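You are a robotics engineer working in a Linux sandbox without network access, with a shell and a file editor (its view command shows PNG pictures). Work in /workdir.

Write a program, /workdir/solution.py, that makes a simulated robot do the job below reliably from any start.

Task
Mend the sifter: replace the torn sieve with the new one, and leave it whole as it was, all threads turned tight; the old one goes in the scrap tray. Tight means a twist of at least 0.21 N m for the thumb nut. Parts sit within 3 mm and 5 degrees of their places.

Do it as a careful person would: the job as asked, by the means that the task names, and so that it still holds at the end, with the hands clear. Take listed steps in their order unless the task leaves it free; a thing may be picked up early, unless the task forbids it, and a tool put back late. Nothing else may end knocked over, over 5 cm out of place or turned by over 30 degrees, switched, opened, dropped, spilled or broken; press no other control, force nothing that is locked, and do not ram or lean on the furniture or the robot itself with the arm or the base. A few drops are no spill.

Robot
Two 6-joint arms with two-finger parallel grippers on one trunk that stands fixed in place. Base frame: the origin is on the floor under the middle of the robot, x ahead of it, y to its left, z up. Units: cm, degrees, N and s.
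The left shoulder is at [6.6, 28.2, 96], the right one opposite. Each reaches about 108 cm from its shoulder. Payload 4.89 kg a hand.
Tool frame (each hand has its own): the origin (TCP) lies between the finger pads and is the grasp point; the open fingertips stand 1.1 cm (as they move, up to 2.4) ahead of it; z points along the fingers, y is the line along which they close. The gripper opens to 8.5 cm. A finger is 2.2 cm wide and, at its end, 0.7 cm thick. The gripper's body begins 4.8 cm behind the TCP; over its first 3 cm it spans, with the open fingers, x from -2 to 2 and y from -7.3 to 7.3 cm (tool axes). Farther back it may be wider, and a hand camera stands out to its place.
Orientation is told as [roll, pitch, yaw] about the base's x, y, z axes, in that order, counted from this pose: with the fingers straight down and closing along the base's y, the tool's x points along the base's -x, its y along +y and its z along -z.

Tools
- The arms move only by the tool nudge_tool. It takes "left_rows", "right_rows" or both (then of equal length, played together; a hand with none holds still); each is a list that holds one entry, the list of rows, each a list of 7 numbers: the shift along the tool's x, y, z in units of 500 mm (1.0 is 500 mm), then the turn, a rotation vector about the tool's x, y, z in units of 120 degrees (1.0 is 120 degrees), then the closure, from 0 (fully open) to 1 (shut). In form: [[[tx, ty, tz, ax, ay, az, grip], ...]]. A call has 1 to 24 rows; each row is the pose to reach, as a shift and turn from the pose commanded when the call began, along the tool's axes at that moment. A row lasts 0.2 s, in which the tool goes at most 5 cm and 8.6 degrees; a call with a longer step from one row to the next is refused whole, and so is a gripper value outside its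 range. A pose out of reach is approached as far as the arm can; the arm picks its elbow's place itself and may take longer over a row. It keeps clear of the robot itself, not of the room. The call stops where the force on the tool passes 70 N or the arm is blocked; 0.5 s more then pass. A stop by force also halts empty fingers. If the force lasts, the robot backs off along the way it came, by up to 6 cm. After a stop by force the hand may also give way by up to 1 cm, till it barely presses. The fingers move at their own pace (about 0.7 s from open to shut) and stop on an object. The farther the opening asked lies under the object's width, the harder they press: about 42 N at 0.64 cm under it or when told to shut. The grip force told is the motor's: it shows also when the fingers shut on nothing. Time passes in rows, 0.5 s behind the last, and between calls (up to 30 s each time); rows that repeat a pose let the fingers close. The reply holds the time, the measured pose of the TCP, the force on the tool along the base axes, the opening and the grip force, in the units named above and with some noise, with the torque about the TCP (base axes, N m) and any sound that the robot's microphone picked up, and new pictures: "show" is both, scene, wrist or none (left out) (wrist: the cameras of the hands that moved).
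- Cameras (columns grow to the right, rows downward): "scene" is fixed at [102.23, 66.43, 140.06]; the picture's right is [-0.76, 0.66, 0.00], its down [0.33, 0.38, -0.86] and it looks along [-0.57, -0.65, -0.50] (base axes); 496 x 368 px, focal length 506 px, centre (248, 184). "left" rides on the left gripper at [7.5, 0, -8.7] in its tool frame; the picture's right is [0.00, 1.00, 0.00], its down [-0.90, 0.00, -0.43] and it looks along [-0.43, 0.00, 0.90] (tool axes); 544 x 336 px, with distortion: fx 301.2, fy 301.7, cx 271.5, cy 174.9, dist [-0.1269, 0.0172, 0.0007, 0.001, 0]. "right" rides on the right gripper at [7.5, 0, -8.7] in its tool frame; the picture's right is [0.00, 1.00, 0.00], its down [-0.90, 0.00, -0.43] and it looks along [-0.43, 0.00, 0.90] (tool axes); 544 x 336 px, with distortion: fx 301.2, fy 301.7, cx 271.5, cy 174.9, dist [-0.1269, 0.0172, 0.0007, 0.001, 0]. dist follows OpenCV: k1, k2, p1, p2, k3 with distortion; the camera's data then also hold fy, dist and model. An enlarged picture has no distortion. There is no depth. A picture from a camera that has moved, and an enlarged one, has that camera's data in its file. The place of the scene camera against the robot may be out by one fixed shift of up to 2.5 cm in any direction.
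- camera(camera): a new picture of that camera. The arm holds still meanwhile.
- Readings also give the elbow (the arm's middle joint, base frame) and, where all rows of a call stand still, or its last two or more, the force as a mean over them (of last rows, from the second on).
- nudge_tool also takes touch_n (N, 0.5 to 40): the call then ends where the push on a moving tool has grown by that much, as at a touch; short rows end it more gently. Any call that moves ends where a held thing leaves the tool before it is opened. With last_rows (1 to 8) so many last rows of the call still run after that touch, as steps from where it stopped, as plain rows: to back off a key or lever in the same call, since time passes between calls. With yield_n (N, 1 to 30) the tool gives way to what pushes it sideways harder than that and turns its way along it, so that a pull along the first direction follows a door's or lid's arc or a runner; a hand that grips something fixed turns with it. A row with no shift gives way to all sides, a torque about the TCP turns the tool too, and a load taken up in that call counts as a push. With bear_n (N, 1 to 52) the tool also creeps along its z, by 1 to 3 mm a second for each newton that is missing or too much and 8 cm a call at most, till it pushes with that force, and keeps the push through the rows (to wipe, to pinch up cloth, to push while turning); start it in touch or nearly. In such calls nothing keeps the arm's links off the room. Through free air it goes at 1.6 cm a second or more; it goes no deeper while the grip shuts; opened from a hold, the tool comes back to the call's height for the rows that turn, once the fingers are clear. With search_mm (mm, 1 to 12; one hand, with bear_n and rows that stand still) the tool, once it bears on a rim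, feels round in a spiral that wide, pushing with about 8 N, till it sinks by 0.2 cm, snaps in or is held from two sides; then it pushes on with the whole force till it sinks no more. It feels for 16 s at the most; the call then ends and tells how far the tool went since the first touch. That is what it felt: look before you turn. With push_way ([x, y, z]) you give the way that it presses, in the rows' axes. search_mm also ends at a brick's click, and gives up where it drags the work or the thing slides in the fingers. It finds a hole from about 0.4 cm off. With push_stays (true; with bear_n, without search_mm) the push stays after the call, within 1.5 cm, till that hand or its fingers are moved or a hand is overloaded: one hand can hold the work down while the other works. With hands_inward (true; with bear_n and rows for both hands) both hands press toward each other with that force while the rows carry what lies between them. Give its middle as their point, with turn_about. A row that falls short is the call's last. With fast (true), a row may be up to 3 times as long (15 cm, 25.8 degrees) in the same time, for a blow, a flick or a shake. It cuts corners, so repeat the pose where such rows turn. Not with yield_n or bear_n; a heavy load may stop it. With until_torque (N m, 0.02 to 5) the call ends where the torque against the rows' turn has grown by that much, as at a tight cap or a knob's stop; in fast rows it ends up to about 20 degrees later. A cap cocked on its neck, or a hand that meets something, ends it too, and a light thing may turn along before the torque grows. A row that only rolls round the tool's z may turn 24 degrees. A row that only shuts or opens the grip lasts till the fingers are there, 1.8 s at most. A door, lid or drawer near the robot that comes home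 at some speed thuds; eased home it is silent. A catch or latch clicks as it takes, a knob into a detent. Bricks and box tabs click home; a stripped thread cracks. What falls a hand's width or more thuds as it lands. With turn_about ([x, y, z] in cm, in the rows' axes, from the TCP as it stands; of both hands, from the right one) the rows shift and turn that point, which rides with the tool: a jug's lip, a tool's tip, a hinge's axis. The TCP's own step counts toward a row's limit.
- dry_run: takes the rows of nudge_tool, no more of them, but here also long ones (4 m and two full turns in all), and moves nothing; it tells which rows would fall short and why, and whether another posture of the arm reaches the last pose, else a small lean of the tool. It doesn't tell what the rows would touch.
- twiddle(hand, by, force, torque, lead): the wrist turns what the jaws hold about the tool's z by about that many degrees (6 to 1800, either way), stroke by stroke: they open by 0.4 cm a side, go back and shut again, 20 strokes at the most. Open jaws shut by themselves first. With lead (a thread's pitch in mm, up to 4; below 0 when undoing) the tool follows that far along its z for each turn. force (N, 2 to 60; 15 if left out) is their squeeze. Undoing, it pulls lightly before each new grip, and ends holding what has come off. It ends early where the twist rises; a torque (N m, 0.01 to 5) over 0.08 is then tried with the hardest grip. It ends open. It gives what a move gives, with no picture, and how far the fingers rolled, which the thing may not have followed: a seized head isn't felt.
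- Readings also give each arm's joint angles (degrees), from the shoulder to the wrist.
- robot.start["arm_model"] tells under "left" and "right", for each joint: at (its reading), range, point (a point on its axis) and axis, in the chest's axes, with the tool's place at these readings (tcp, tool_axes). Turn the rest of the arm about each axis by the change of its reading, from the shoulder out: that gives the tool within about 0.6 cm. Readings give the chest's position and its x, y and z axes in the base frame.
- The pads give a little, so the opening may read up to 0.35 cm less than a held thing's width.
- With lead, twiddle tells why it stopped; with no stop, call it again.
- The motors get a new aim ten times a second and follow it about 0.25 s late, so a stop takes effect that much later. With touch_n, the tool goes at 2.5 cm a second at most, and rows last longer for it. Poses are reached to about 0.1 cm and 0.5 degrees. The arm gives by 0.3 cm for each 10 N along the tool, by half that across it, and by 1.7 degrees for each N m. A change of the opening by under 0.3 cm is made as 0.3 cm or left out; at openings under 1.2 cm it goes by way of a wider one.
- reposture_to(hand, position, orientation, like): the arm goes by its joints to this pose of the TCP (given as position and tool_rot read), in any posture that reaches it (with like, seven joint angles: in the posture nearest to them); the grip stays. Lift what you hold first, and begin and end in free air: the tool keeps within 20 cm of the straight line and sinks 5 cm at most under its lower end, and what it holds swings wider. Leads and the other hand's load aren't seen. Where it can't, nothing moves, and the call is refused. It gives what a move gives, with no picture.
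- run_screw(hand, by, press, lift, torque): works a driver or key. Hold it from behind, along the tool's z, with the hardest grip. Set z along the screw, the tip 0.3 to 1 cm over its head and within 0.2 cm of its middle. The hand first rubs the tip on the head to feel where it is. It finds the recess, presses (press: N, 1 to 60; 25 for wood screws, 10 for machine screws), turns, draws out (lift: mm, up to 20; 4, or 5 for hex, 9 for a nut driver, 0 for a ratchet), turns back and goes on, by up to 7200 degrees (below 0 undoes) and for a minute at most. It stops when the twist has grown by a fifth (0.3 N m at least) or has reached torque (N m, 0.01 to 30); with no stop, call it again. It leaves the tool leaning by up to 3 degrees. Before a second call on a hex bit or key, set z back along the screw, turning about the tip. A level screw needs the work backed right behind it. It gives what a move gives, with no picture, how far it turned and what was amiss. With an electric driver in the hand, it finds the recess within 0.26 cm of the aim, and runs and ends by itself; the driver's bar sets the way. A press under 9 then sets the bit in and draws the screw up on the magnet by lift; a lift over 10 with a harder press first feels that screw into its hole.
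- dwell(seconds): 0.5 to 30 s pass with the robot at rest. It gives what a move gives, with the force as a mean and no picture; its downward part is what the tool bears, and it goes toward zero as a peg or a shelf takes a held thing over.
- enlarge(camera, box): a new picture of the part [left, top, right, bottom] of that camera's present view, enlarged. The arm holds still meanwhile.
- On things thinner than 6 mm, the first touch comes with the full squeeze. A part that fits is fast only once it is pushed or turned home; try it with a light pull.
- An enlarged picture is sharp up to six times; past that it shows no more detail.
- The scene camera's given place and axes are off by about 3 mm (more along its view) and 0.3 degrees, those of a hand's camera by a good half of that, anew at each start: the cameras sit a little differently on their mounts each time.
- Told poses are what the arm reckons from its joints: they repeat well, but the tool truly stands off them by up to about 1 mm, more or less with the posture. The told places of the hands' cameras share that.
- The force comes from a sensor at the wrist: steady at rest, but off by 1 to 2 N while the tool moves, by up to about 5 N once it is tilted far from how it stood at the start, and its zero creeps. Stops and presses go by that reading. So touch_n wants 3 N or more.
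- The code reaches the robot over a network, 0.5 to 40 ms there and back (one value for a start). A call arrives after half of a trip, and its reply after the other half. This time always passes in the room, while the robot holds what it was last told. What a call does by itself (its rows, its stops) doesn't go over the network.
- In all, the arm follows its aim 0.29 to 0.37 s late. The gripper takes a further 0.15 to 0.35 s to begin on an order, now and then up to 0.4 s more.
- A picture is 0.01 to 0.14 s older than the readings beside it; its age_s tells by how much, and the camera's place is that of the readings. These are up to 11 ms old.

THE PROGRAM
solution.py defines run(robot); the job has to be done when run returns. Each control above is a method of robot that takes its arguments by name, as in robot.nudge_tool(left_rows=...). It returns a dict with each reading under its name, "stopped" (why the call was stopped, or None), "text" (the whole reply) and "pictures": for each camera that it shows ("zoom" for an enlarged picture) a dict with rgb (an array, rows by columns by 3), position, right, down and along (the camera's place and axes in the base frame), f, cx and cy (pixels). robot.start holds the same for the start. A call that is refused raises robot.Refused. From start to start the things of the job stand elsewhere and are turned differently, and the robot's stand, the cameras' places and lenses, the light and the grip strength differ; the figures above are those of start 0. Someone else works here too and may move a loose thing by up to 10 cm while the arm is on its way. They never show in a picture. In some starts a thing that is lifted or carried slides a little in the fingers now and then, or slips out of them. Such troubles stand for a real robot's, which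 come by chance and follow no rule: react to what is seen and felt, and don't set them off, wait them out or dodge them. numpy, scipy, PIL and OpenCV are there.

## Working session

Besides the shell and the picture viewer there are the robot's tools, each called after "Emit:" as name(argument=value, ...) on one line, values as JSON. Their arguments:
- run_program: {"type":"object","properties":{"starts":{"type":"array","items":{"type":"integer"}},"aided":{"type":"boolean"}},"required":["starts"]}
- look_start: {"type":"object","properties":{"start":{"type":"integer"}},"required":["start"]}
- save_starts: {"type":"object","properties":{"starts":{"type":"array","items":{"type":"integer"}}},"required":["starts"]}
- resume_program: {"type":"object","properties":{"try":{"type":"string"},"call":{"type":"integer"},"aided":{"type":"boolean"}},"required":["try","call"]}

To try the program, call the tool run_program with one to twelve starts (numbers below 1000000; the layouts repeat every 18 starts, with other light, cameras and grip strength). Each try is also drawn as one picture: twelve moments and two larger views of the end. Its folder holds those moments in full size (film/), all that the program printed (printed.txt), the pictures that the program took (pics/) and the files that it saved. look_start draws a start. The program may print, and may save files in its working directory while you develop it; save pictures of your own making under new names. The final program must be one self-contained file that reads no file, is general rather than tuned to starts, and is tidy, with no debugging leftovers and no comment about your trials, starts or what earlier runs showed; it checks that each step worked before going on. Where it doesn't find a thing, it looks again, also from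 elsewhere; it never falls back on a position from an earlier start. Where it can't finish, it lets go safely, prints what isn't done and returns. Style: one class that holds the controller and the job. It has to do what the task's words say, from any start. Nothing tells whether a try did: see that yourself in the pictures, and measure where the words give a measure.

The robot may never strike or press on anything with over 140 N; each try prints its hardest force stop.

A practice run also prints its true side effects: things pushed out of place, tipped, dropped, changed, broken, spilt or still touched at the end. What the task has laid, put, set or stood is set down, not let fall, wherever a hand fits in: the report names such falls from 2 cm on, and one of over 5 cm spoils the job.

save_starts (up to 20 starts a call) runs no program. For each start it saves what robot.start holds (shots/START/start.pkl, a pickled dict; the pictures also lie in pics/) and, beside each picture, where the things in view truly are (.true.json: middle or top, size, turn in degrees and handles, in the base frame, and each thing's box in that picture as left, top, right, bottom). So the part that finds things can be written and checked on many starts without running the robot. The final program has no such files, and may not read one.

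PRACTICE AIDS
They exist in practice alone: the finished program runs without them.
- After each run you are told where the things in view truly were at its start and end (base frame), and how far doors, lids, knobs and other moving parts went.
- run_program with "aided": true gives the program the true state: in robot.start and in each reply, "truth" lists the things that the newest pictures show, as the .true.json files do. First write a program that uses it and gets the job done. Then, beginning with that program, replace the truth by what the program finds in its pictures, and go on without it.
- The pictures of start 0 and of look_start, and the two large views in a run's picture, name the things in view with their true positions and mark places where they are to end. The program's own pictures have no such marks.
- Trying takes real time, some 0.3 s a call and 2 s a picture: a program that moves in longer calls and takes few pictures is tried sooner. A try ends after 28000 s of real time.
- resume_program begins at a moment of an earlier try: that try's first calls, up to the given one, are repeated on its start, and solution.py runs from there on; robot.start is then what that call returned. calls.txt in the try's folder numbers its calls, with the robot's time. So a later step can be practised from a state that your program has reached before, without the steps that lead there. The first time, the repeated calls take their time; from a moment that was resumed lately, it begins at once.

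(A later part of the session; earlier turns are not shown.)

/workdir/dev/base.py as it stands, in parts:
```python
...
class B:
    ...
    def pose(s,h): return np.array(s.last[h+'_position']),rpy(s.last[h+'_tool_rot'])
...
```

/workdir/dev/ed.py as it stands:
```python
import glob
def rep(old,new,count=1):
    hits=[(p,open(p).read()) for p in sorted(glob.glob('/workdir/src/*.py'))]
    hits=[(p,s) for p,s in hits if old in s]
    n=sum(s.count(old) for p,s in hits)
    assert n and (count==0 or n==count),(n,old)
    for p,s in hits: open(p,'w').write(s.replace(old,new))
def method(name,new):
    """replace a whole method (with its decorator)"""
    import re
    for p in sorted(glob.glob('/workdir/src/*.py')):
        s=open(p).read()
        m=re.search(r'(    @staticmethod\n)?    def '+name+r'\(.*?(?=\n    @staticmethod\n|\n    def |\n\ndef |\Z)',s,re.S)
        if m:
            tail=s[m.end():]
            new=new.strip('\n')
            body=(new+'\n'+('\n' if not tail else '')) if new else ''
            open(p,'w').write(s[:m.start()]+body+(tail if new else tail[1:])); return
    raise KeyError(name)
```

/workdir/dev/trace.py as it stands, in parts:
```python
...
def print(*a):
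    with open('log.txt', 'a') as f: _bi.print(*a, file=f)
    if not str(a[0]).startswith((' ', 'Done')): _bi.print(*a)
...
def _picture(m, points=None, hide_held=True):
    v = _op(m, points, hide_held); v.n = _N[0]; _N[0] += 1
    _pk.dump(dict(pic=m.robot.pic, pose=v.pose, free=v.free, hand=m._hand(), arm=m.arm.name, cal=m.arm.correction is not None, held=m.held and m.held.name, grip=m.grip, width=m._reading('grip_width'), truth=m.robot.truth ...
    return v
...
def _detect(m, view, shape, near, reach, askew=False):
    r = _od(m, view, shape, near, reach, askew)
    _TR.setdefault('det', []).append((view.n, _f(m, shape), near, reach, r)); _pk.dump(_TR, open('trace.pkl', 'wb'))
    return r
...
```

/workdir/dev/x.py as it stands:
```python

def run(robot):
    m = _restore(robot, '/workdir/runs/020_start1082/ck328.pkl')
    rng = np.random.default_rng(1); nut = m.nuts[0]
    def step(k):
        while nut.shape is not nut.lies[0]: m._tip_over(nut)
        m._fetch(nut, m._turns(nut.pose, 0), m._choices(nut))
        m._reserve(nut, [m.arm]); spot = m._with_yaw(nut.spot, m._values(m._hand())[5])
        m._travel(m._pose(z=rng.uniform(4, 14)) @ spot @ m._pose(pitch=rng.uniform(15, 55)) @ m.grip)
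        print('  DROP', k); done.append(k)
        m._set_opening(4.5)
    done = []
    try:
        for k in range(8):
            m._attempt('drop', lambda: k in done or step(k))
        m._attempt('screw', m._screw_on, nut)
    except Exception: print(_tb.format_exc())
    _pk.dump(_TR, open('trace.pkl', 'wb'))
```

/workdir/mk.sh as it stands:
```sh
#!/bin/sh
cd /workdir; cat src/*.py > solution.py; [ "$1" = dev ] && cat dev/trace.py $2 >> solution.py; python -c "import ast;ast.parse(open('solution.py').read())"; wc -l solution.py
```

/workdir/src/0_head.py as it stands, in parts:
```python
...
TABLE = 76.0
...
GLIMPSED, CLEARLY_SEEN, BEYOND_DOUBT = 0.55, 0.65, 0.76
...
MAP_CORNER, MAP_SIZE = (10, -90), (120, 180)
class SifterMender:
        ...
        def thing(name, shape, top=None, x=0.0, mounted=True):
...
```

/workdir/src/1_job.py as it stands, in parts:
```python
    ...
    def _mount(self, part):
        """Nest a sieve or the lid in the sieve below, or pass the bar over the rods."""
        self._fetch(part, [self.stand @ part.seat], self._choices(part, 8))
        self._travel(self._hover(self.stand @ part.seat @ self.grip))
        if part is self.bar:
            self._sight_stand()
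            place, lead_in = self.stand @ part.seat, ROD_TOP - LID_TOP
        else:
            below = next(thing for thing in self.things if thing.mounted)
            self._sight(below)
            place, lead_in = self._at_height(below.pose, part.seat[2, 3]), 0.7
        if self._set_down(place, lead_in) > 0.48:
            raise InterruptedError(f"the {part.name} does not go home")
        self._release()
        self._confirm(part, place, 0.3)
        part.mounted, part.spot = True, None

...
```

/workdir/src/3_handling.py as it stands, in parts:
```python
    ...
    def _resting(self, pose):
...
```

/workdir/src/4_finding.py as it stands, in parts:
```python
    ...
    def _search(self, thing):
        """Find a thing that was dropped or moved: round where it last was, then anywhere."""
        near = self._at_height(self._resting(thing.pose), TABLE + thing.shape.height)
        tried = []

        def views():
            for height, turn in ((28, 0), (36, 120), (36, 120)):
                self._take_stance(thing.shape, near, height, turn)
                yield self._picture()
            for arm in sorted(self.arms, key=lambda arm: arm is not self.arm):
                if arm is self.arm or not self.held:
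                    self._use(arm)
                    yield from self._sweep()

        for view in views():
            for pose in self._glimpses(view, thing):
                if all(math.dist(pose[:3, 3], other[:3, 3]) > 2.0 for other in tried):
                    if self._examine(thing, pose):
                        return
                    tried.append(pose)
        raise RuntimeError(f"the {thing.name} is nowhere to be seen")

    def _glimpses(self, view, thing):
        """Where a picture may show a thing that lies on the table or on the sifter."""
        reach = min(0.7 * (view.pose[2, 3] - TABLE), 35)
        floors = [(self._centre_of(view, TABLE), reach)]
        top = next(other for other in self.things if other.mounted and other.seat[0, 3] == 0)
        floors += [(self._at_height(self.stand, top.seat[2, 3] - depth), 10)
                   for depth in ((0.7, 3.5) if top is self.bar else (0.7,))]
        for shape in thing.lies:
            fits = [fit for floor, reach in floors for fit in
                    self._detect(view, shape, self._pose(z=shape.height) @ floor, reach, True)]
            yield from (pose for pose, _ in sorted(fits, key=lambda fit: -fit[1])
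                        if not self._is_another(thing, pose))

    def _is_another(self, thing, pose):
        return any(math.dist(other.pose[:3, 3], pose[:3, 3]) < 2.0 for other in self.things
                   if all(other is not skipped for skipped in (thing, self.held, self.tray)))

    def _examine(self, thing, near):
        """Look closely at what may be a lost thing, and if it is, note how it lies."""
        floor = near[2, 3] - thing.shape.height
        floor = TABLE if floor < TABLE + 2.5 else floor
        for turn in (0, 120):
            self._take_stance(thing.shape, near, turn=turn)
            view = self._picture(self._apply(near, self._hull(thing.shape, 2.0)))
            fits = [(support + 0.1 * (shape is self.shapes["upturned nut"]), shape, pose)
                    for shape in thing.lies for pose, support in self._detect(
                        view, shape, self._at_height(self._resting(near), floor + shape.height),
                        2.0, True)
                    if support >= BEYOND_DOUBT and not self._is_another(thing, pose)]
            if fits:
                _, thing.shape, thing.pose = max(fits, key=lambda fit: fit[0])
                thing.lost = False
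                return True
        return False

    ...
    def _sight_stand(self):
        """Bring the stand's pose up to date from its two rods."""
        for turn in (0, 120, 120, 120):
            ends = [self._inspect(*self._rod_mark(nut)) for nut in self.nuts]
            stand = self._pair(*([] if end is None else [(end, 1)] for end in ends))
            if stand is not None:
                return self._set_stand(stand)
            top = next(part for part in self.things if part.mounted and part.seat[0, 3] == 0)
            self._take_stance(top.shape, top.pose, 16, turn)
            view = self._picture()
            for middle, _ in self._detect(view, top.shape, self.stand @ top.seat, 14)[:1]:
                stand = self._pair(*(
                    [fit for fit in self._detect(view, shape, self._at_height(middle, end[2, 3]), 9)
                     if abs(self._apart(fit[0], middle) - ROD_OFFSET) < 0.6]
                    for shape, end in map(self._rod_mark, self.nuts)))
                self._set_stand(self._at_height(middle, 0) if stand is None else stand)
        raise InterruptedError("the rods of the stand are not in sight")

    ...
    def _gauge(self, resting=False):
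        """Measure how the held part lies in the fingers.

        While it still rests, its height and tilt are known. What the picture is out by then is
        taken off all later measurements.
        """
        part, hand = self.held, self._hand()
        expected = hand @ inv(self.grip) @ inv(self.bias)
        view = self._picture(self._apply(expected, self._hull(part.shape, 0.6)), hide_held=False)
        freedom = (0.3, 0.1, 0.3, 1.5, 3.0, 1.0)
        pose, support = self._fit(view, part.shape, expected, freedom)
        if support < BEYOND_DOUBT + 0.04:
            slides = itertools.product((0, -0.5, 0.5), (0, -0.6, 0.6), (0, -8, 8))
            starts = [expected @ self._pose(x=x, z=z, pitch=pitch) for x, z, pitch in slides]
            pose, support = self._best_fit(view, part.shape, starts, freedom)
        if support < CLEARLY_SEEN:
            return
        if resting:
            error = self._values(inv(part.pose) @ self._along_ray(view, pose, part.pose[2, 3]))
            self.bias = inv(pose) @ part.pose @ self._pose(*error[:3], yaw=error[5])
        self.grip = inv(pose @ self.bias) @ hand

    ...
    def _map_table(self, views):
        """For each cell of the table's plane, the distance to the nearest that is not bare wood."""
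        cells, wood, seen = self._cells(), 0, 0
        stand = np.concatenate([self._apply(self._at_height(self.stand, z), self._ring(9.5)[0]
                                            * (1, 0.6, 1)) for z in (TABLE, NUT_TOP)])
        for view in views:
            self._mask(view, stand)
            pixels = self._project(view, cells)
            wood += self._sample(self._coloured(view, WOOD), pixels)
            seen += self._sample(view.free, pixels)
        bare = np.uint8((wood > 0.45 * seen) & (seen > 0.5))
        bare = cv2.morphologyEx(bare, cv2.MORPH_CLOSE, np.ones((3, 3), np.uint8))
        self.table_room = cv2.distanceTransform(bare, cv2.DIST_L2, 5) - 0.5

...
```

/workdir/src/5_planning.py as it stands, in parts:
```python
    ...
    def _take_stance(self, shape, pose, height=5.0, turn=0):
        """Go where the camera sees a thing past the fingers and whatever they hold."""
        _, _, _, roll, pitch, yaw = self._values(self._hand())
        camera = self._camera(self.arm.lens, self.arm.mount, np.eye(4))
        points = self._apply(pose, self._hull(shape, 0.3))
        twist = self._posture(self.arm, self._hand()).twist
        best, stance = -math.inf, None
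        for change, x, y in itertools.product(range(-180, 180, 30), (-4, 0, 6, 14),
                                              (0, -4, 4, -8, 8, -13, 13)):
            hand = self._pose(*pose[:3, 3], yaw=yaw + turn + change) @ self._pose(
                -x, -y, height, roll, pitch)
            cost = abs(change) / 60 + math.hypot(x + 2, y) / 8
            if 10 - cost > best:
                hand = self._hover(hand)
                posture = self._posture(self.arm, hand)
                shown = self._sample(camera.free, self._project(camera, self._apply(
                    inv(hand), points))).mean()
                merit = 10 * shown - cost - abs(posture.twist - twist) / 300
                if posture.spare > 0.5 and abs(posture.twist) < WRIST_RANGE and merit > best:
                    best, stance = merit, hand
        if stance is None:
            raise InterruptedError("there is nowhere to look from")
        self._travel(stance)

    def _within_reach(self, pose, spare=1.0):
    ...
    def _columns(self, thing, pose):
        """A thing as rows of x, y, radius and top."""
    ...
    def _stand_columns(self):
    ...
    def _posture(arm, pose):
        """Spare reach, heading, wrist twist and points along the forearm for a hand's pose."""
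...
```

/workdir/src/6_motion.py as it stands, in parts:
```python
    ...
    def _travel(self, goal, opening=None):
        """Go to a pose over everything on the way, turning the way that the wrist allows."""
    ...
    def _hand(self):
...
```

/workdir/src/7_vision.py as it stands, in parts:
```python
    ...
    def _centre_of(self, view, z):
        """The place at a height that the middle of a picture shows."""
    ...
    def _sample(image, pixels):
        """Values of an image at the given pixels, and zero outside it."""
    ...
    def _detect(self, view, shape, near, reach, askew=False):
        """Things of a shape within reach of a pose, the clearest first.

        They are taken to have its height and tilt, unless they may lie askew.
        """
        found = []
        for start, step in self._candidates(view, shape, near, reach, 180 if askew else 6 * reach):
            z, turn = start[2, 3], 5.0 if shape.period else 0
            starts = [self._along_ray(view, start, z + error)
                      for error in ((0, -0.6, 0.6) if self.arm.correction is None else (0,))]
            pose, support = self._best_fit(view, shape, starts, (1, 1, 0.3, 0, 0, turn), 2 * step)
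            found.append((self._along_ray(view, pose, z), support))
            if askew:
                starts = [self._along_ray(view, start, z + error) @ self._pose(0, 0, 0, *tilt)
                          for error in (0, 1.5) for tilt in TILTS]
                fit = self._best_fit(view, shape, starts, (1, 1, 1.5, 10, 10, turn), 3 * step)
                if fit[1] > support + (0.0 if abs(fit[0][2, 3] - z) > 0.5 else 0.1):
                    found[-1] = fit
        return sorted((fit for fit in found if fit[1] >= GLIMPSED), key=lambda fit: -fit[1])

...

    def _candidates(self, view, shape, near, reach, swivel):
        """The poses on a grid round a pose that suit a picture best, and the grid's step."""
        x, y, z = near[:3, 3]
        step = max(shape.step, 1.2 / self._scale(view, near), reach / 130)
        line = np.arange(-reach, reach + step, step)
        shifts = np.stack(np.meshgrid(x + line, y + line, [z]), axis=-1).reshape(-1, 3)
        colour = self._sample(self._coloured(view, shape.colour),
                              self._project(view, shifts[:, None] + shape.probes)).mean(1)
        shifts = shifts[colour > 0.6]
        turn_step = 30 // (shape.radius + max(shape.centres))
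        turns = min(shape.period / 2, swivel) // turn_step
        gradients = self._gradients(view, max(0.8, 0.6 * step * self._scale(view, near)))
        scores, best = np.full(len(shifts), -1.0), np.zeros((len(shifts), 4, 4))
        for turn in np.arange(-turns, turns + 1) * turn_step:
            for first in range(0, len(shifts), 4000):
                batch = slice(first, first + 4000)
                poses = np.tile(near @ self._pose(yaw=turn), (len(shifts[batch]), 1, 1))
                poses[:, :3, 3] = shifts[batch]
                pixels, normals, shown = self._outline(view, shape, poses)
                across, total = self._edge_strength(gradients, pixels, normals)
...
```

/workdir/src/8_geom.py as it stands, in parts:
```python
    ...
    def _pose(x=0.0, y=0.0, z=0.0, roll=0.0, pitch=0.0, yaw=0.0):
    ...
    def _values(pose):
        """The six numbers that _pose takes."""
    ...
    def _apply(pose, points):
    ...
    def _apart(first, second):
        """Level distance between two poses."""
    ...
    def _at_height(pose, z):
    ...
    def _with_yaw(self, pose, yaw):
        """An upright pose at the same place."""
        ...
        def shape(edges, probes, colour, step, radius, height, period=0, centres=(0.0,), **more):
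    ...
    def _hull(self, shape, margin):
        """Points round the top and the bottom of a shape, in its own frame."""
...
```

```bash
cd /workdir && cut -c1-200 runs/023_start1082/log.txt | sed 's/0\.0 0\.0 //g' | sed -n '8,400p' | grep -v "> ()" | head -120
```

```text
  DROP 0
      c339 NOTE ['heard: thud']
Trying again to drop: the first nut has slipped out of the fingers
   626.4 c342 detect(view2 nut <96.57 26.56 77.60|0.0> 28.57 True) -> ((<85.51 24.92 77.60|0.0>,0.98),(<120.77 17.10 77.60|0.0>,0.69),(<105.04 20.30 79.24|-5.3 18.3 -0.0>,0.60)
  NOTFOUND first nut nut <79.07 33.39 87.40|0.3 53.2 160.0> views 2-2 3s thumb(83.4 19.6 77.5 y44 t90) thumb(85.3 25.0 76.8 y32 t0)
Trying again to drop: there is nowhere to look from
   628.8 c344 detect(view3 nut <96.59 26.68 77.60|0.0> 28.57 True) -> ((<85.46 24.89 77.60|0.0>,0.93),(<120.73 17.07 77.60|0.0>,0.69),(<100.06 11.20 77.63|19.8 -10.2 0.0>,0.69)
  NOTFOUND first nut nut <79.07 33.39 87.40|0.3 53.2 160.0> views 3-3 2s thumb(83.4 19.6 77.5 y44 t90) thumb(85.3 25.0 76.8 y32 t0)
Trying again to drop: there is nowhere to look from
   631.1 c346 detect(view4 nut <96.53 26.58 77.60|0.0> 28.52 True) -> ((<85.49 24.90 77.60|0.0>,0.96),(<119.05 17.70 79.06|3.3 -5.9 0.0>,0.77),(<104.99 20.25 79.34|-3.5 19.4 -0.0>,0.58
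   635.6 c348 detect(view5 nut on edge <119.05 17.70 78.98|0.0> 2.00 True) -> ((<120.82 17.21 78.31|-9.8 -10.6 44.9>,0.62),(<118.84 15.33 78.43|-10.8 -11.6 -166.6>,0.62),(<119.34 15.95 80.37|6
   638.4 c350 detect(view6 nut on edge <119.05 17.70 78.98|0.0> 2.00 True) -> ((<119.29 15.95 80.44|5.7 -3.6 -65.3>,0.65),(<119.51 16.64 80.09|8.6 8.2 42.2>,0.62),(<119.52 15.44 77.58|-8.5 -10
   641.4 c352 detect(view7 nut on edge <104.99 20.25 78.98|-0.0> 2.00 True) -> ((<106.79 18.04 79.15|-0.7 -6.2 -14.3>,0.69),(<106.18 18.35 78.93|2.1 6.9 167.3>,0.67),(<106.33 20.65 81.11|9.5 2
   653.8 c355 detect(view8 nut on edge <104.99 20.25 78.98|-0.0> 2.00 True) -> ((<104.15 19.70 80.09|2.8 -0.2 -62.8>,0.67),(<102.90 20.17 79.89|8.9 -14.5 122.3>,0.64),(<105.67 19.67 80.44|-6.0
   653.8 c355 detect(view4 nut on edge <96.53 26.58 78.98|0.0> 28.52 True) -> ((<106.24 20.56 78.98|-142.8>,0.75),(<99.63 11.98 78.98|80.0>,0.65),(<105.48 20.10 78.98|-
   665.5 c357 detect(view9 nut on edge <99.63 11.98 78.98|80.0> 2.00 True) -> ((<99.34 13.97 78.98|-19.2>,0.72),(<101.40 11.34 77.07|-1.7 1.6 120.6>,0.70),(<99.02 12.95 79.52|-0.3 -2.6
   669.0 c359 detect(view10 nut on edge <99.63 11.98 78.98|80.0> 2.00 True) -> ((<101.59 11.48 77.19|0.6 1.2 120.4>,0.74),(<99.32 13.94 78.98|-19.0>,0.67),(<99.07 13.03 78.98|-
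   672.5 c361 detect(view11 nut on edge <100.14 14.12 78.98|121.1> 2.00 True) -> ((<99.33 14.07 76.92|13.8 -7.7 -19.7>,0.70),(<98.92 13.11 78.84|-0.7 -8.7 -12.8>,0.64)) 
   675.9 c363 detect(view12 nut on edge <100.14 14.12 78.98|121.1> 2.00 True) -> ((<99.23 13.96 77.50|13.4 -8.7 -19.7>,0.72),(<98.89 13.12 78.98|-0.8 -9.2 -12.9>,0.64)) 
   675.9 c363 detect(view4 upturned nut <96.53 26.58 77.60|0.0> 28.52 True) -> ((<85.57 24.86 77.60|0.0>,0.66),(<99.99 11.07 77.89|18.6 -10.2 -2.8>,0.61)) 
   681.5 c365 detect(view13 nut on edge <75.31 55.85 78.98|0.0> 34.16 True) -> ((<91.62 71.88 80.53|15.6 -1.3 -77.0>,0.71),(<95.22 54.90 80.82|-2.0 -3.1 -139.5>,0.70),(<97.75 53.87 78.44|4.4 7
   708.9 c379 detect(view20 nut on edge <92.30 58.45 81.82|-101.0> 2.00 True) -> ((<92.69 59.05 80.58|15.8 -6.3 -136.1>,0.56)) 
   725.6 c387 detect(view24 nut <96.92 26.35 77.60|0.0> 34.09 True) -> ((<85.45 24.89 77.60|0.0>,0.93),(<84.69 25.52 79.94|-5.2 -12.6 0.0>,0.83),(<120.93 17.05 77.33|-0.4 -8.2 -0.0>,0.
   728.7 c389 detect(view25 nut <84.69 25.52 77.60|0.0> 2.00 True) -> ((<85.43 24.86 77.60|0.0>,0.89)) 
   728.7 c389 detect(view25 nut on edge <84.69 25.52 78.98|0.0> 2.00 True) -> ((<86.19 24.21 78.80|5.3 33.1 -30.8>,0.56)) 
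   728.7 c389 detect(view25 upturned nut <84.69 25.52 77.60|0.0> 2.00 True) -> ((<85.52 24.82 77.60|0.0>,0.55)) 
   739.7 c392 detect(view26 nut <84.69 25.52 77.60|0.0> 2.00 True) -> ((<85.36 24.96 77.60|0.0>,0.93)) 
   739.7 c392 detect(view26 upturned nut <84.69 25.52 77.60|0.0> 2.00 True) -> ((<85.32 24.88 78.11|7.4 -3.6 0.0>,0.64)) 
  NOTFOUND first nut nut <79.07 33.39 87.40|0.3 53.2 160.0> views 4-26 92s thumb(83.4 19.6 77.5 y44 t90) thumb(85.3 25.0 76.8 y32 t0)
Trying again to drop: there is nowhere to look from
   742.5 c394 detect(view27 nut on edge <84.32 47.64 78.98|0.0> 28.52 True) -> ((<64.16 49.21 80.86|-1.7 -3.9 40.8>,0.76),(<109.91 47.67 80.79|5.8 -11.1 -98.6>,0.69),(<113.37 48.05 78.98|0.0 0
   760.9 c400 detect(view30 nut on edge <109.91 47.67 82.17|-98.6> 2.00 True) -> ((<111.15 47.57 82.31|-15.1 1.3 -102.5>,0.70),(<112.92 50.30 77.69|9.3 -11.3 80.7>,0.59),(<108.26 47.05 84.32|2
   763.7 c402 detect(view31 nut on edge <109.91 47.67 82.17|-98.6> 2.00 True) -> ((<110.85 47.30 83.16|-5.7 -0.1 -107.3>,0.72),(<108.24 46.89 84.94|1.2 -25.3 -71.2>,0.59),(<112.67 50.26 77.72|
   767.0 c404 detect(view32 nut on edge <113.37 48.05 78.98|-156.9> 2.00 True) -> ((<116.28 47.23 76.40|-3.7 6.4 59.8>,0.59),(<114.26 46.45 78.98|-123.4>,0.58)) 
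   770.2 c406 detect(view33 nut on edge <113.37 48.05 78.98|-156.9> 2.00 True) -> ((<114.43 49.50 77.92|-4.7 11.6 80.1>,0.59),(<111.65 49.08 79.52|-16.1 11.2 96.4>,0.56)) 
   794.1 c420 detect(view40 nut <70.63 11.38 77.60|0.0> 34.14 True) -> ((<85.25 24.92 78.26|5.7 12.0 0.0>,0.86),(<99.79 10.88 77.50|26.1 -8.2 -2.2>,0.67)) 
   798.4 c422 detect(view41 nut on edge <99.79 10.88 78.98|-2.2> 2.00 True) -> ((<101.53 11.25 78.79|-20.5 -20.3 -63.3>,0.70),(<100.41 13.43 82.61|0.2 9.5 117.7>,0.68),(<99.46 12.02 80.66|-1.1
   810.7 c425 detect(view42 nut on edge <99.79 10.88 78.98|-2.2> 2.00 True) -> ((<101.69 9.96 76.36|2.6 11.0 -60.9>,0.67),(<99.71 10.96 78.16|0.7 -9.6 93.3>,0.63),(<100.60 9.18 78.95|-6.0 29.0
   810.7 c425 detect(view40 nut on edge <70.63 11.38 78.98|0.0> 34.14 True) -> ((<67.30 0.35 80.67|-0.9 10.5 59.2>,0.65),(<100.95 11.10 78.88|-1.7 -18.1 -77.4>,0.64),(<99.55 11.76 78.98|0.0 0.
   810.7 c425 detect(view40 nut on edge <66.49 19.46 97.38|-52.7> 10 True) -> ((<72.44 15.48 99.05|12.4 -2.4 108.2>,0.75),(<74.52 22.47 96.85|-1.3 -7.1 -33.0>,0.57)) 
   810.7 c425 detect(view40 nut on edge <66.49 19.46 94.58|-52.7> 10 True) -> ((<72.04 13.64 96.63|17.9 -3.8 109.9>,0.73),(<73.99 21.28 94.59|-0.2 -5.8 -32.2>,0.59)) 
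   849.1 c439 detect(view49 nut on edge <100.33 13.21 78.98|97.3> 2.00 True) -> ((<101.89 13.69 81.06|-0.2 7.6 132.6>,0.70),(<99.23 13.71 76.98|11.7 -4.8 -19.5>,0.68),(<102.22 12.98 81.18|18.3
   861.7 c442 detect(view50 nut on edge <100.33 13.21 78.98|97.3> 2.00 True) -> ((<99.53 14.63 77.02|-0.3 -6.8 -21.3>,0.70),(<98.81 12.66 79.40|-1.9 -8.1 -10.8>,0.61)) 
   881.2 c452 detect(view55 nut <97.06 26.85 77.60|0.0> 34.19 True) -> ((<85.51 24.90 77.60|0.0>,0.92),(<121.27 16.89 77.19|3.5 -10.6 -0.0>,0.64),(<127.29 5.03 77.60|0.0>,0.56)
  NOTFOUND first nut nut <79.07 33.39 87.40|0.3 53.2 160.0> views 27-55 106s thumb(83.4 19.6 77.5 y44 t90) thumb(85.3 25.0 76.8 y32 t0)
Trying again to drop: there is nowhere to look from
   883.8 c454 detect(view56 nut <93.16 28.29 77.60|0.0> 28.48 True) -> ((<85.50 24.88 77.60|0.0>,0.98),(<83.23 20.03 79.00|-5.0 -15.8 0.0>,0.75),(<120.81 17.05 77.60|0.0>,0.67)
   886.6 c456 detect(view57 nut on edge <83.23 20.03 78.98|0.0> 2.00 True) -> ((<83.95 19.03 78.98|-45.5>,0.86),(<82.73 19.32 80.56|-20.4 -18.9 132.7>,0.65),(<84.64 19.77 78.84|-21.0 -
  FOUND first nut nut on edge <83.95 19.03 78.98|-45.5> views 56-57 5s thumb(83.4 19.6 77.5 y44 t90) thumb(85.3 25.0 76.8 y32 t0)
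  CK 456 drop
   886.6 c456 reserve(first nut (left)) -> None 
   886.6 c456 reserve(first nut (left,right)) -> None 
   891.1 c458 detect(view58 nut on edge <83.95 19.03 78.98|-45.5> 1.50 False) -> ((<83.82 19.03 78.98|-45.5>,0.95)) 
   898.5 c460 lower(<83.82 19.03 79.29|134.5>) -> -0.05 <83.84 19.08 79.24|0.2 0.0 134.7> F[0.4, 0.3, -0.8] T0.02 w4.51/0
   900.2 c461 close_on(first nut 2.60) -> None <83.74 19.04 79.26|0.2 0.1 134.2> F[0.3, 0.7, -0.6] T0.03 w2.93/17
   900.2 GAUGE first nut <0.09 -0.04 0.03|0.2 0.1 0.1> q0.60/0.68 w2.93 v59 bias<0.43 -0.01 0.59|0.4 -3.8 -0.0>
   906.0 c465 lift() -> None <83.78 19.01 92.19|0.2 0.1 134.2> F[0.7, 0.6, -0.6] T0.02 w2.93/17
   910.9 GAUGE first nut <-0.41 0.00 -0.57|0.1 4.1 -0.1> q0.62/0.73 w2.93 v60 
   920.9 c470 lower(<48.23 21.87 79.85|0.3 4.2 140.0> 0.80 1.20) -> -0.61 <48.24 21.86 79.24|0.1 4.1 140.1> F[0.8, 0.4, -0.2] T0.02 w2.93/18
   920.9 GAUGE first nut <0.07 -0.00 0.14|0.0 -1.2 -0.1> q0.75/0.75 w2.93 v61 
   920.9 c471 set_down(<48.00 22.00 78.98|-40.0>) -> -0.45 <48.24 21.86 79.24|0.1 4.1 140.1> F[0.8, 0.4, -0.2] T0.02 w2.93/18
   925.9 c474 release() -> None <48.28 21.92 90.18|0.1 4.1 140.1> F[0.5, 0.9, -0.9] T-0.01 w4.25/0
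   925.9 c475 detect(view62 nut on edge <48.00 22.00 78.98|-40.0> 1.50 False) -> ((<48.42 21.58 78.98|-39.5>,0.97)) 
   925.9 c475 confirm(first nut <48.00 22.00 78.98|-40.0> 1.50) -> None 
   928.5 c477 detect(view63 nut on edge <48.42 21.58 78.98|-39.5> 1.50 False) -> ((<48.31 21.63 78.98|-39.6>,0.98)) 
   937.9 c479 lower(<49.11 20.97 78.96|0.0 -35.0 140.4>) -> -0.02 <49.10 20.94 78.94|0.3 -35.3 140.7> F[0.0, -1.3, -0.1] T-0.05 w4.64/0
   939.6 c480 close_on(first nut 2.60) -> None <49.10 20.94 78.94|0.3 -35.3 140.7> F[-0.1, -1.1, 0.1] T-0.04 w2.93/18
   939.6 GAUGE first nut <0.00 -0.00 0.00|0.0> q0.40/0.50 w2.93 v64 bias<0.00 0.00 0.00|0.0>
   945.8 c484 lift() -> None <49.11 20.84 96.81|0.3 -35.3 140.7> F[0.4, -1.2, -0.9] T-0.03 w2.93/18
  CK 484 turn the first nut over
   949.7 GAUGE first nut <-0.06 -0.06 0.12|0.1 0.4 -0.0> q1.00/1.00 w2.93 v65 
      c488 NOTE ["left hand out of reach, approached as far as the arm can: row 2 (row 2: the arm would meet the robot's body; short by 0.4 cm and 0.0 degrees)"]
      c489 NOTE ["left hand out of reach, approached as far as the arm can: row 4 (row 4: the arm would meet the robot's body; short by 0.4 cm and 1.0 degrees)"]
      c490 NOTE ["left hand out of reach, approached as far as the arm can: row 3 (row 3: the arm would meet the robot's body; short by 0.4 cm and 0.0 degrees)"]
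   955.4 c490 lower(<46.69 22.55 78.30|0.2 55.4 160.1> 0.80 1.20) -> 4.36 <46.70 22.51 82.66|0.8 55.2 160.9> F[0.2, 2.1, -4.5] T-0.25 w2.93/18
   955.4 GAUGE first nut <0.05 0.02 0.00|0.1 0.2 -0.0> q1.00/1.00 w2.93 v66 
   955.4 c491 set_down(<48.00 22.00 77.60|-20.0>) -> 4.37 <46.70 22.51 82.66|0.8 55.2 160.9> F[0.2, 2.1, -4.5] T-0.25 w2.93/18
Trying again to turn the first nut over: the spot for the first nut is not free
   955.4 c491 reserve(first nut (left)) -> None 
   961.2 GAUGE first nut <-0.02 -0.01 0.01|0.2 -0.2 0.0> q1.00/1.00 w2.93 v67 
   973.0 c497 lower(<78.65 33.55 78.28|0.7 55.4 160.5> 0.80 1.20) -> 0.21 <78.68 33.58 78.49|-0.3 55.5 159.9> F[0.1, 2.6, -3.9] T-0.29 w2.93/18
   973.0 GAUGE first nut <0.07 -0.02 -0.21|-0.3 -3.3 -0.0> q0.93/0.93 w2.93 v68 
   973.0 c498 set_down(<80.00 33.00 77.60|-20.0>) -> 0.09 <78.68 33.58 78.49|-0.3 55.5 159.9> F[0.1, 2.6, -3.9] T-0.29 w2.93/18
   978.4 c501 release() -> None <78.71 33.56 96.52|-0.3 55.7 159.9> F[0.5, 2.6, -4.9] T-0.33 w4.25/0
   978.4 c502 detect(view69 nut <80.00 33.00 77.60|-20.0> 1.50 False) -> ((<80.08 32.98 77.60|-20.0>,0.96)) 
   978.4 c502 confirm(first nut <80.00 33.00 77.60|-20.0> 1.50) -> None 
   978.4 c502 tip_over(first nut) -> None 
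   981.4 c504 detect(view70 nut <80.08 32.98 77.60|-20.0> 1.50 False) -> ((<79.97 33.03 77.60|-20.0>,0.99)) 
   988.3 c506 lower(<79.97 33.03 78.80|160.0>) -> -0.04 <80.00 33.00 78.76|0.3 0.2 160.3> F[0.3, 0.3, -0.7] T0.03 w4.64/0
   990.0 c507 close_on(first nut 2.60) -> None <80.01 33.00 78.76|0.3 0.2 160.3> F[0.3, 0.4, -0.7] T0.03 w2.93/18
   990.0 GAUGE first nut <-0.03 -0.06 0.04|0.3 0.2 0.0> q1.00/1.00 w2.93 v71 bias<-0.10 0.00 -0.13|0.5 0.3 0.0>
   995.1 c511 lift() -> None <79.95 32.99 90.11|0.3 0.2 160.3> F[0.5, 0.3, -1.3] T-0.01 w2.93/18
   995.1 c511 reserve(first nut (left)) -> None 
  DROP 1
Trying again to drop: the first nut has slipped out of the fingers
  1008.3 c517 detect(view72 nut <201.89 -9.09 77.60|0.0> 20.21 True) -> ((<222.43 -16.12 77.24|-9.6 13.4 0.0>,0.83),(<220.11 -13.27 77.07|-9.9 13.5 0.0>,0.83),(<221.26 -14.41 77.08|-10.0 13.5 
  NOTFOUND first nut nut <79.09 33.29 83.73|1.0 -52.8 -20.2> views 72-72 3s thumb(81.0 32.6 76.8 y-124 t0) thumb(85.3 25.0 76.8 y32 t0)
Trying again to drop: there is nowhere to look from
  1010.5 c519 detect(view73 nut <201.96 -9.08 77.60|0.0> 20.21 True) -> ((<220.16 -13.27 77.07|-9.8 13.5 0.0>,0.83),(<222.47 -16.12 77.24|-9.8 13.4 0.0>,0.83),(<221.31 -14.42 77.08|-10.0 13.5 
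  NOTFOUND first nut nut <79.09 33.29 83.73|1.0 -52.8 -20.2> views 73-73 2s thumb(81.0 32.6 76.8 y-124 t0) thumb(85.3 25.0 76.8 y32 t0)
Trying again to drop: there is nowhere to look from
  1012.7 c521 detect(view74 nut <201.90 -9.13 77.60|0.0> 20.19 True) -> ((<222.45 -16.15 77.20|-10.1 13.5 -0.0>,0.83),(<220.71 -13.87 77.01|-10.4 13.7 0.0>,0.83),(<219.56 -12.73 77.00|-10.8 13
  NOTFOUND first nut nut <79.09 33.29 83.73|1.0 -52.8 -20.2> views 74-74 2s thumb(81.0 32.6 76.8 y-124 t0) thumb(85.3 25.0 76.8 y32 t0)
Trying again to drop: there is nowhere to look from
  1014.9 c523 detect(view75 nut <201.83 -9.12 77.60|0.0> 20.19 True) -> ((<222.37 -16.14 77.23|-9.7 13.4 0.0>,0.83),(<221.21 -14.43 77.06|-10.2 13.6 0.0>,0.83),(<220.06 -13.29 77.05|-10.6 13.7
  NOTFOUND first nut nut <79.09 33.29 83.73|1.0 -52.8 -20.2> views 75-75 2s thumb(81.0 32.6 76.8 y-124 t0) thumb(85.3 25.0 76.8 y32 t0)
Trying again to drop: there is nowhere to look from
  1017.2 c525 detect(view76 nut <201.92 -9.10 77.60|0.0> 20.19 True) -> ((<222.44 -16.12 77.23|-10.0 13.5 0.0>,0.83),(<220.70 -13.85 77.04|-10.4 13.7 0.0>,0.83),(<219.55 -12.70 77.02|-10.6 13.
  NOTFOUND first nut nut <79.09 33.29 83.73|1.0 -52.8 -20.2> views 76-76 2s thumb(81.0 32.6 76.8 y-124 t0) thumb(85.3 25.0 76.8 y32 t0)
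Trying again to drop: there is nowhere to look from
  1019.4 c527 detect(view77 nut <201.89 -9.23 77.60|0.0> 20.21 True) -> ((<222.43 -16.26 77.24|-9.6 13.4 -0.0>,0.83),(<221.26 -14.55 77.09|-9.9 13.5 -0.0>,0.83),(<220.11 -13.41 77.08|-10.2 13.
  NOTFOUND first nut nut <79.09 33.29 83.73|1.0 -52.8 -20.2> views 77-77 2s thumb(81.0 32.6 76.8 y-124 t0) thumb(85.3 25.0 76.8 y32 t0)
Trying again to drop: there is nowhere to look from
  1021.5 c529 detect(view78 nut <201.74 -9.08 77.60|0.0> 20.20 True) -> ((<222.25 -16.12 77.25|-9.9 13.5 -0.0>,0.83),(<219.94 -13.27 77.09|-9.4 13.4 0.0>,0.83),(<221.09 -14.41 77.09|-9.5 13.4 
  NOTFOUND first nut nut <79.09 33.29 83.73|1.0 -52.8 -20.2> views 78-78 2s thumb(81.0 32.6 76.8 y-124 t0) thumb(85.3 25.0 76.8 y32 t0)
Trying again to drop: there is nowhere to look from
  1023.7 c531 detect(view79 nut <201.41 -8.86 77.60|0.0> 20.12 True) -> ((<221.28 -14.73 77.11|-8.5 13.0 -0.0>,0.83),(<220.13 -13.59 77.12|-9.5 13.4 -0.0>,0.83),(<219.05 -14.69 77.70|-9.4 13.4
  NOTFOUND first nut nut <79.09 33.29 83.73|1.0 -52.8 -20.2> views 79-79 2s thumb(81.0 32.6 76.8 y-124 t0) thumb(85.3 25.0 76.8 y32 t0)
Trying again to drop: there is nowhere to look from
  1025.9 c533 detect(view80 nut <202.14 -9.24 77.60|0.0> 20.22 True) -> ((<219.84 -12.83 77.05|-9.0 13.2 0.0>,0.83),(<222.72 -16.27 77.20|-9.6 13.4 0.0>,0.83),(<220.98 -13.98 77.04|-9.5 13.4 -
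```

View /workdir/runs/023_start1082/film.png

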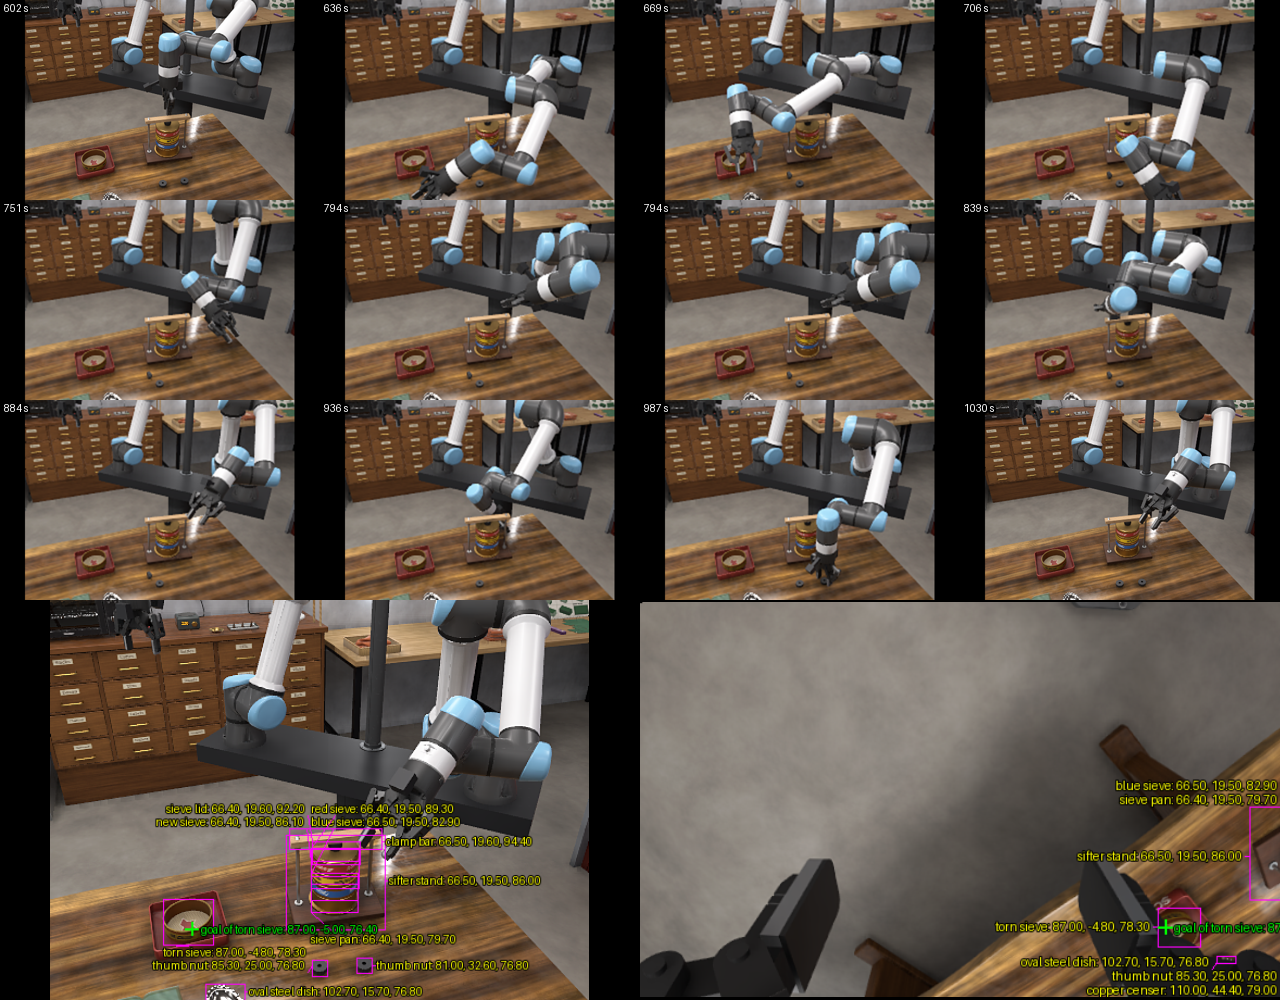

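```bash
cd /workdir && python - <<'E'
import sys; sys.path.insert(0,'dev')
from ed import *
rep('''        _, _, _, roll, pitch, yaw = self._values(self._hand())
        camera =''','''        roll, pitch, yaw = self._values(self._hand())[3:]
        tilt = (roll, pitch) if self.held else (0, 0)
        camera =''')
rep('''            hand = self._pose(*pose[:3, 3], yaw=yaw + turn + change) @ self._pose(
                -x, -y, height, roll, pitch)
''','''            hand = self._with_yaw(pose, yaw + turn + change) @ self._pose(-x, -y, height, *tilt)
''')
method('_glimpses','''
    def _glimpses(self, view, thing):
        """Where a picture may show a thing on the table or on the sifter, the likeliest first."""
        top = self._top_part()
        floors = [(self._centre_of(view, TABLE), min(0.7 * (view.pose[2, 3] - TABLE), 35))]
        floors += [(self._at_height(self.stand, top.seat[2, 3] - depth), 10)
                   for depth in ((0.7, 3.5) if top is self.bar else (0.7,))]
        fits = [fit for shape in thing.lies for floor, reach in floors for fit in
                self._detect(view, shape, self._pose(z=shape.height) @ floor, reach, True)]
        fits.sort(key=lambda fit: self._apart(fit[0], thing.pose) / 100 - fit[1])
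        return [pose for pose, _ in fits if not self._is_another(thing, pose) and any(
            self._posture(arm, self._resting(pose)).spare > -12 for arm in self.arms)]

    def _top_part(self):
        return next(thing for thing in self.things if thing.mounted and thing not in self.nuts)
''')
rep('''            top = next(part for part in self.things if part.mounted and part.seat[0, 3] == 0)
''','''            top = self._top_part()
''')
rep('''            below = next(thing for thing in self.things if thing.mounted)
''','''            below = self._top_part()
''')
rep("thing.mounted and thing not in self.nuts)","thing.mounted and thing.seat[0, 3] == 0)")
rep('''            self._take_stance(thing.shape, near, turn=turn)
            view = self._picture(self._apply(near, self._hull(thing.shape, 2.0)))
''','''            self._take_stance(thing.shape, near, 9, turn)
            view = self._picture(self._apply(near, self._hull(thing.shape, 2.0)))
''')
rep('''        if stance is None:
            raise InterruptedError("there is nowhere to look from")
        self._travel(stance)
''','''        if stance is not None:
            self._travel(stance)
''')
rep('''self._candidates(view, shape, near, reach, 180 if askew else 6 * reach):''','''self._candidates(view, shape, near, reach, askew):''')
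rep('''    def _candidates(self, view, shape, near, reach, swivel):''','''    def _candidates(self, view, shape, near, reach, askew):''')
rep('''        shifts = shifts[colour > 0.6]
''','''        shifts = shifts[colour > 0.6]
        if askew:
            shifts = shifts[self._sample(self.table_room, shifts[:, :2] - MAP_CORNER) > 0]
''')
rep("turns = min(shape.period / 2, swivel) // turn_step","turns = min(shape.period / 2, 180 if askew else 6 * reach) // turn_step")
rep('''        """For each cell of the table's plane, the distance to the nearest that is not bare wood."""
''','''        """For each cell of the table's plane, the distance to its edge or to anything foreign."""
''')
rep('''        bare = cv2.morphologyEx(''','''        known = [self._columns(thing, thing.pose) for thing in (self.new, self.tray)]
        for x, y, radius, _ in np.concatenate([self._stand_columns(), *known]):
            bare[norm(cells[..., :2] - (x, y), axis=-1) < radius + 1.5] = 1
        bare = cv2.morphologyEx(''')
rep('''        if support < CLEARLY_SEEN:
            return
''','''        if support < BEYOND_DOUBT:
            return
''')
E
grep -n "spare > -12" -B3 src/4_finding.py; python - <<'E'
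import pickle,glob,numpy as np,re
# distribution of gauge supports in past runs
for d in sorted(glob.glob('/workdir/runs/020*')):
    q=[(l.split()[2],float(re.search(r'/([\d.]+) w',l).group(1))) for l in open(d+'/log.txt') if 'GAUGE' in l]
    print(d[-9:],[(a,b) for a,b in q if b<.85])
E
```

```text
62-                self._detect(view, shape, self._pose(z=shape.height) @ floor, reach, True)]
63-        fits.sort(key=lambda fit: self._apart(fit[0], thing.pose) / 100 - fit[1])
64-        return [pose for pose, _ in fits if not self._is_another(thing, pose) and any(
65:            self._posture(arm, self._resting(pose)).spare > -12 for arm in self.arms)]
start1082 [('lid', 0.83), ('upper', 0.83)]
start1083 [('upper', 0.82), ('new', 0.81)]
start1084 [('upper', 0.77), ('upper', 0.78), ('upper', 0.74), ('upper', 0.81), ('clamp', 0.78), ('clamp', 0.78)]
start1085 [('upper', 0.81), ('upper', 0.83), ('torn', 0.79), ('torn', 0.78), ('new', 0.77), ('upper', 0.75), ('upper', 0.69)]
start1086 [('upper', 0.75), ('upper', 0.82), ('upper', 0.83), ('upper', 0.83)]
start1089 [('upper', 0.84), ('torn', 0.84), ('torn', 0.82), ('torn', 0.81), ('torn', 0.83)]
```

```bash
cd /workdir && ./mk.sh dev dev/x.py
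```

```text
1396 solution.py
```

Emit:
resume_program(try="020_start1082", call=328, aided=true)

```text
start 1082: the program ran to its end; ended at 1762 s after 564 calls; force stops 0; side effects: none; picture: runs/024_start1082/film.png
truly, at the start (base frame, cm): sifter stand middle [66.5, 19.6, 86.0], turned -53.0 degrees; sieve pan middle [66.5, 19.6, 79.7], turned -53.0 degrees; blue sieve middle [66.5, 19.6, 82.9], turned -53.0 degrees; new sieve middle [50.2, 37.3, 77.9], turned 60.0 degrees; red sieve middle [66.5, 19.6, 89.3], turned -53.0 degrees; sieve lid middle [66.5, 19.6, 92.2], turned -53.0 degrees; clamp bar middle [66.5, 19.6, 94.4], turned -53.0 degrees; thumb nut middle [61.7, 26.0, 95.9], turned -53.0 degrees; thumb nut middle [71.4, 13.3, 95.9], turned -53.0 degrees; torn sieve middle [66.5, 19.6, 86.1], turned -53.0 degrees; scrap tray top [87.0, -5.0, 76.4], turned -45.0 degrees
truly, at the end (base frame, cm): sifter stand middle [66.5, 19.7, 86.0], turned -53.0 degrees; sieve pan middle [66.4, 19.6, 79.7], turned -53.0 degrees; blue sieve middle [66.4, 19.6, 82.9], turned -53.0 degrees; new sieve middle [66.4, 19.6, 86.1], turned 6.0 degrees; red sieve middle [66.4, 19.6, 89.3], turned -53.0 degrees; sieve lid middle [66.3, 19.7, 92.2], turned -54.0 degrees; clamp bar middle [66.4, 19.7, 94.4], turned -53.0 degrees; thumb nut middle [61.7, 26.1, 95.9], turned 125.0 degrees; thumb nut middle [85.4, 24.9, 76.8], turned 18.0 degrees; torn sieve middle [87.0, -4.8, 78.3], turned -115.0 degrees; scrap tray top [87.0, -5.0, 76.4], turned -45.0 degrees
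Trying again to drop: the first nut has slipped out of the fingers
Trying again to drop: the first nut has slipped out of the fingers
Trying again to drop: the fingers have missed the first nut
Trying again to drop: the first nut is not where it was
Trying again to drop: the first nut has slipped out of the fingers
Trying again to drop: the first nut has slipped out of the fingers
Trying again to drop: the first nut has slipped out of the fingers
Trying again to drop: the first nut has slipped out of the fingers
Trying again to drop: the first nut has slipped out of the fingers
Trying again to drop: the first nut has slipped out of the fingers
```

```bash
cd /workdir && grep -n "FOUND\|DROP\|tip_over\|NOTE\|Trying\|set_down" runs/024_start1082/log.txt | sed 's/0\.0 0\.0 //g' | cut -c1-190 | grep -v thud
```

```text
8:  DROP 0
10:Trying again to drop: the first nut has slipped out of the fingers
23:  FOUND first nut upturned nut <84.51 28.45 77.60|0.0> views 2-3 9s thumb(84.5 28.5 76.8 y53 t180) thumb(85.4 24.9 76.8 y18 t0)
35:   665.0 c359 set_down(<80.00 33.00 78.98|-60.0>) -> -0.03 <78.69 35.25 78.48|-0.2 55.1 120.1> F[0.9, 2.7, -3.8] T-0.22 w2.93/18
39:   669.7 c363 tip_over(first nut) -> None 
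50:   704.5 c378 set_down(<80.00 33.00 77.60|-40.0>) -> 0.12 <78.89 33.96 78.42|0.3 55.1 140.2> F[1.0, 2.4, -3.4] T-0.32 w2.88/18
54:   709.6 c382 tip_over(first nut) -> None 
61:  DROP 1
62:Trying again to drop: the first nut has slipped out of the fingers
75:  FOUND first nut nut <81.53 31.72 77.60|0.0> views 16-17 10s thumb(81.5 31.8 76.8 y-173 t0) thumb(85.4 24.9 76.8 y18 t0)
80:Trying again to drop: the fingers have missed the first nut
84:Trying again to drop: the first nut is not where it was
97:  FOUND first nut nut <77.01 40.24 77.60|0.0> views 22-23 9s thumb(77.0 40.3 76.8 y175 t0) thumb(85.4 24.9 76.8 y18 t0)
104:  DROP 2
105:Trying again to drop: the first nut has slipped out of the fingers
151:  FOUND first nut upturned nut <73.33 33.37 77.60|0.0> views 26-36 39s thumb(73.3 33.5 76.8 y-28 t180) thumb(85.4 24.9 76.8 y18 t0)
163:   894.6 c468 set_down(<80.00 33.00 78.98|-120.0>) -> -0.20 <81.36 35.29 78.50|-0.0 55.3 60.1> F[0.7, 0.6, -2.5] T-0.03 w2.93/18
167:   898.8 c472 tip_over(first nut) -> None 
178:   929.6 c487 set_down(<48.00 22.00 78.98|-140.0>) -> -0.07 <48.01 21.99 79.22|0.1 0.1 39.8> F[0.6, 0.4, 0.6] T0.02 w2.97/18
191:   961.7 c506 set_down(<48.00 22.00 77.60|-80.0>) -> 0.02 <47.84 23.49 78.45|0.3 55.5 100.2> F[1.8, 1.6, -4.0] T-0.27 w2.97/18
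195:   966.3 c510 tip_over(first nut) -> None 
202:  DROP 3
204:Trying again to drop: the first nut has slipped out of the fingers
325:  FOUND first nut nut on edge <72.87 41.08 78.98|122.0> views 54-83 88s thumb(73.2 40.6 77.5 y32 t90) thumb(85.4 24.9 76.8 y18 t0)
337:  1181.1 c602 set_down(<80.00 33.00 77.60|-120.0>) -> 0.10 <80.73 34.25 78.44|1.4 55.7 61.1> F[1.0, 0.8, -3.1] T-0.05 w2.99/19
341:  1185.2 c606 tip_over(first nut) -> None 
348:  DROP 4
349:Trying again to drop: the first nut has slipped out of the fingers
362:  FOUND first nut nut <79.36 30.68 77.60|0.0> views 91-92 7s thumb(79.4 30.8 76.8 y-56 t0) thumb(85.4 24.9 76.8 y18 t0)
370:      c632 NOTE ['left hand out of reach, approached as far as the arm can: row 6 (row 6: joint 3 at its end (1 is at the shoulder); short by 1.0 cm and 0.0 degrees)']
371:  DROP 5
373:Trying again to drop: the first nut has slipped out of the fingers
419:  FOUND first nut upturned nut <62.80 34.61 77.60|0.0> views 95-105 41s thumb(62.8 34.7 76.8 y-142 t180) thumb(85.4 24.9 76.8 y18 t0)
431:  1337.8 c673 set_down(<80.00 33.00 78.98|-120.0>) -> -0.21 <81.41 35.51 78.56|-0.8 53.4 59.4> F[0.4, 1.3, -2.9] T0.01 w2.99/18
435:  1341.9 c677 tip_over(first nut) -> None 
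446:  1372.6 c692 set_down(<48.00 22.00 78.98|-140.0>) -> -0.04 <47.98 22.05 79.24|-0.3 0.2 40.3> F[0.3, 0.7, -0.5] T0.04 w2.93/17
459:  1405.0 c711 set_down(<48.00 22.00 77.60|-80.0>) -> 0.04 <47.75 23.49 78.45|0.2 55.8 100.2> F[0.6, 1.7, -4.8] T-0.11 w2.99/18
463:  1409.2 c715 tip_over(first nut) -> None 
470:  DROP 6
471:Trying again to drop: the first nut has slipped out of the fingers
490:  FOUND first nut upturned nut <81.07 26.10 77.60|0.8> views 123-126 11s thumb(81.1 26.2 76.8 y-105 t180) thumb(85.4 24.9 76.8 y18 t0)
504:  1493.4 c754 set_down(<80.00 33.00 78.98|-120.0>) -> -0.00 <81.28 35.21 78.56|-0.2 55.3 59.9> F[-0.4, 0.2, -3.0] T0.02 w2.97/18
508:  1497.5 c758 tip_over(first nut) -> None 
519:  1528.7 c773 set_down(<48.00 22.00 78.98|-140.0>) -> -0.12 <47.98 21.99 79.16|-0.1 0.2 40.0> F[0.6, 0.3, -1.1] T0.02 w2.93/17
532:  1560.5 c792 set_down(<48.00 22.00 77.60|-80.0>) -> -0.00 <47.73 23.47 78.49|-1.0 54.9 99.0> F[0.8, 2.6, -4.7] T-0.14 w2.97/18
536:  1565.0 c796 tip_over(first nut) -> None 
543:  DROP 7
544:Trying again to drop: the first nut has slipped out of the fingers
563:  FOUND first nut nut <80.61 21.87 77.60|0.2> views 146-149 15s thumb(80.6 21.9 76.8 y179 t0) thumb(85.4 24.9 76.8 y18 t0)
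574:  1655.4 c837 set_down(<61.71 25.86 97.48|157.1>) -> -0.00 <61.72 25.89 98.70|-0.1 0.4 157.0> F[0.0, 0.9, -0.9] T0.03 w2.93/18
```

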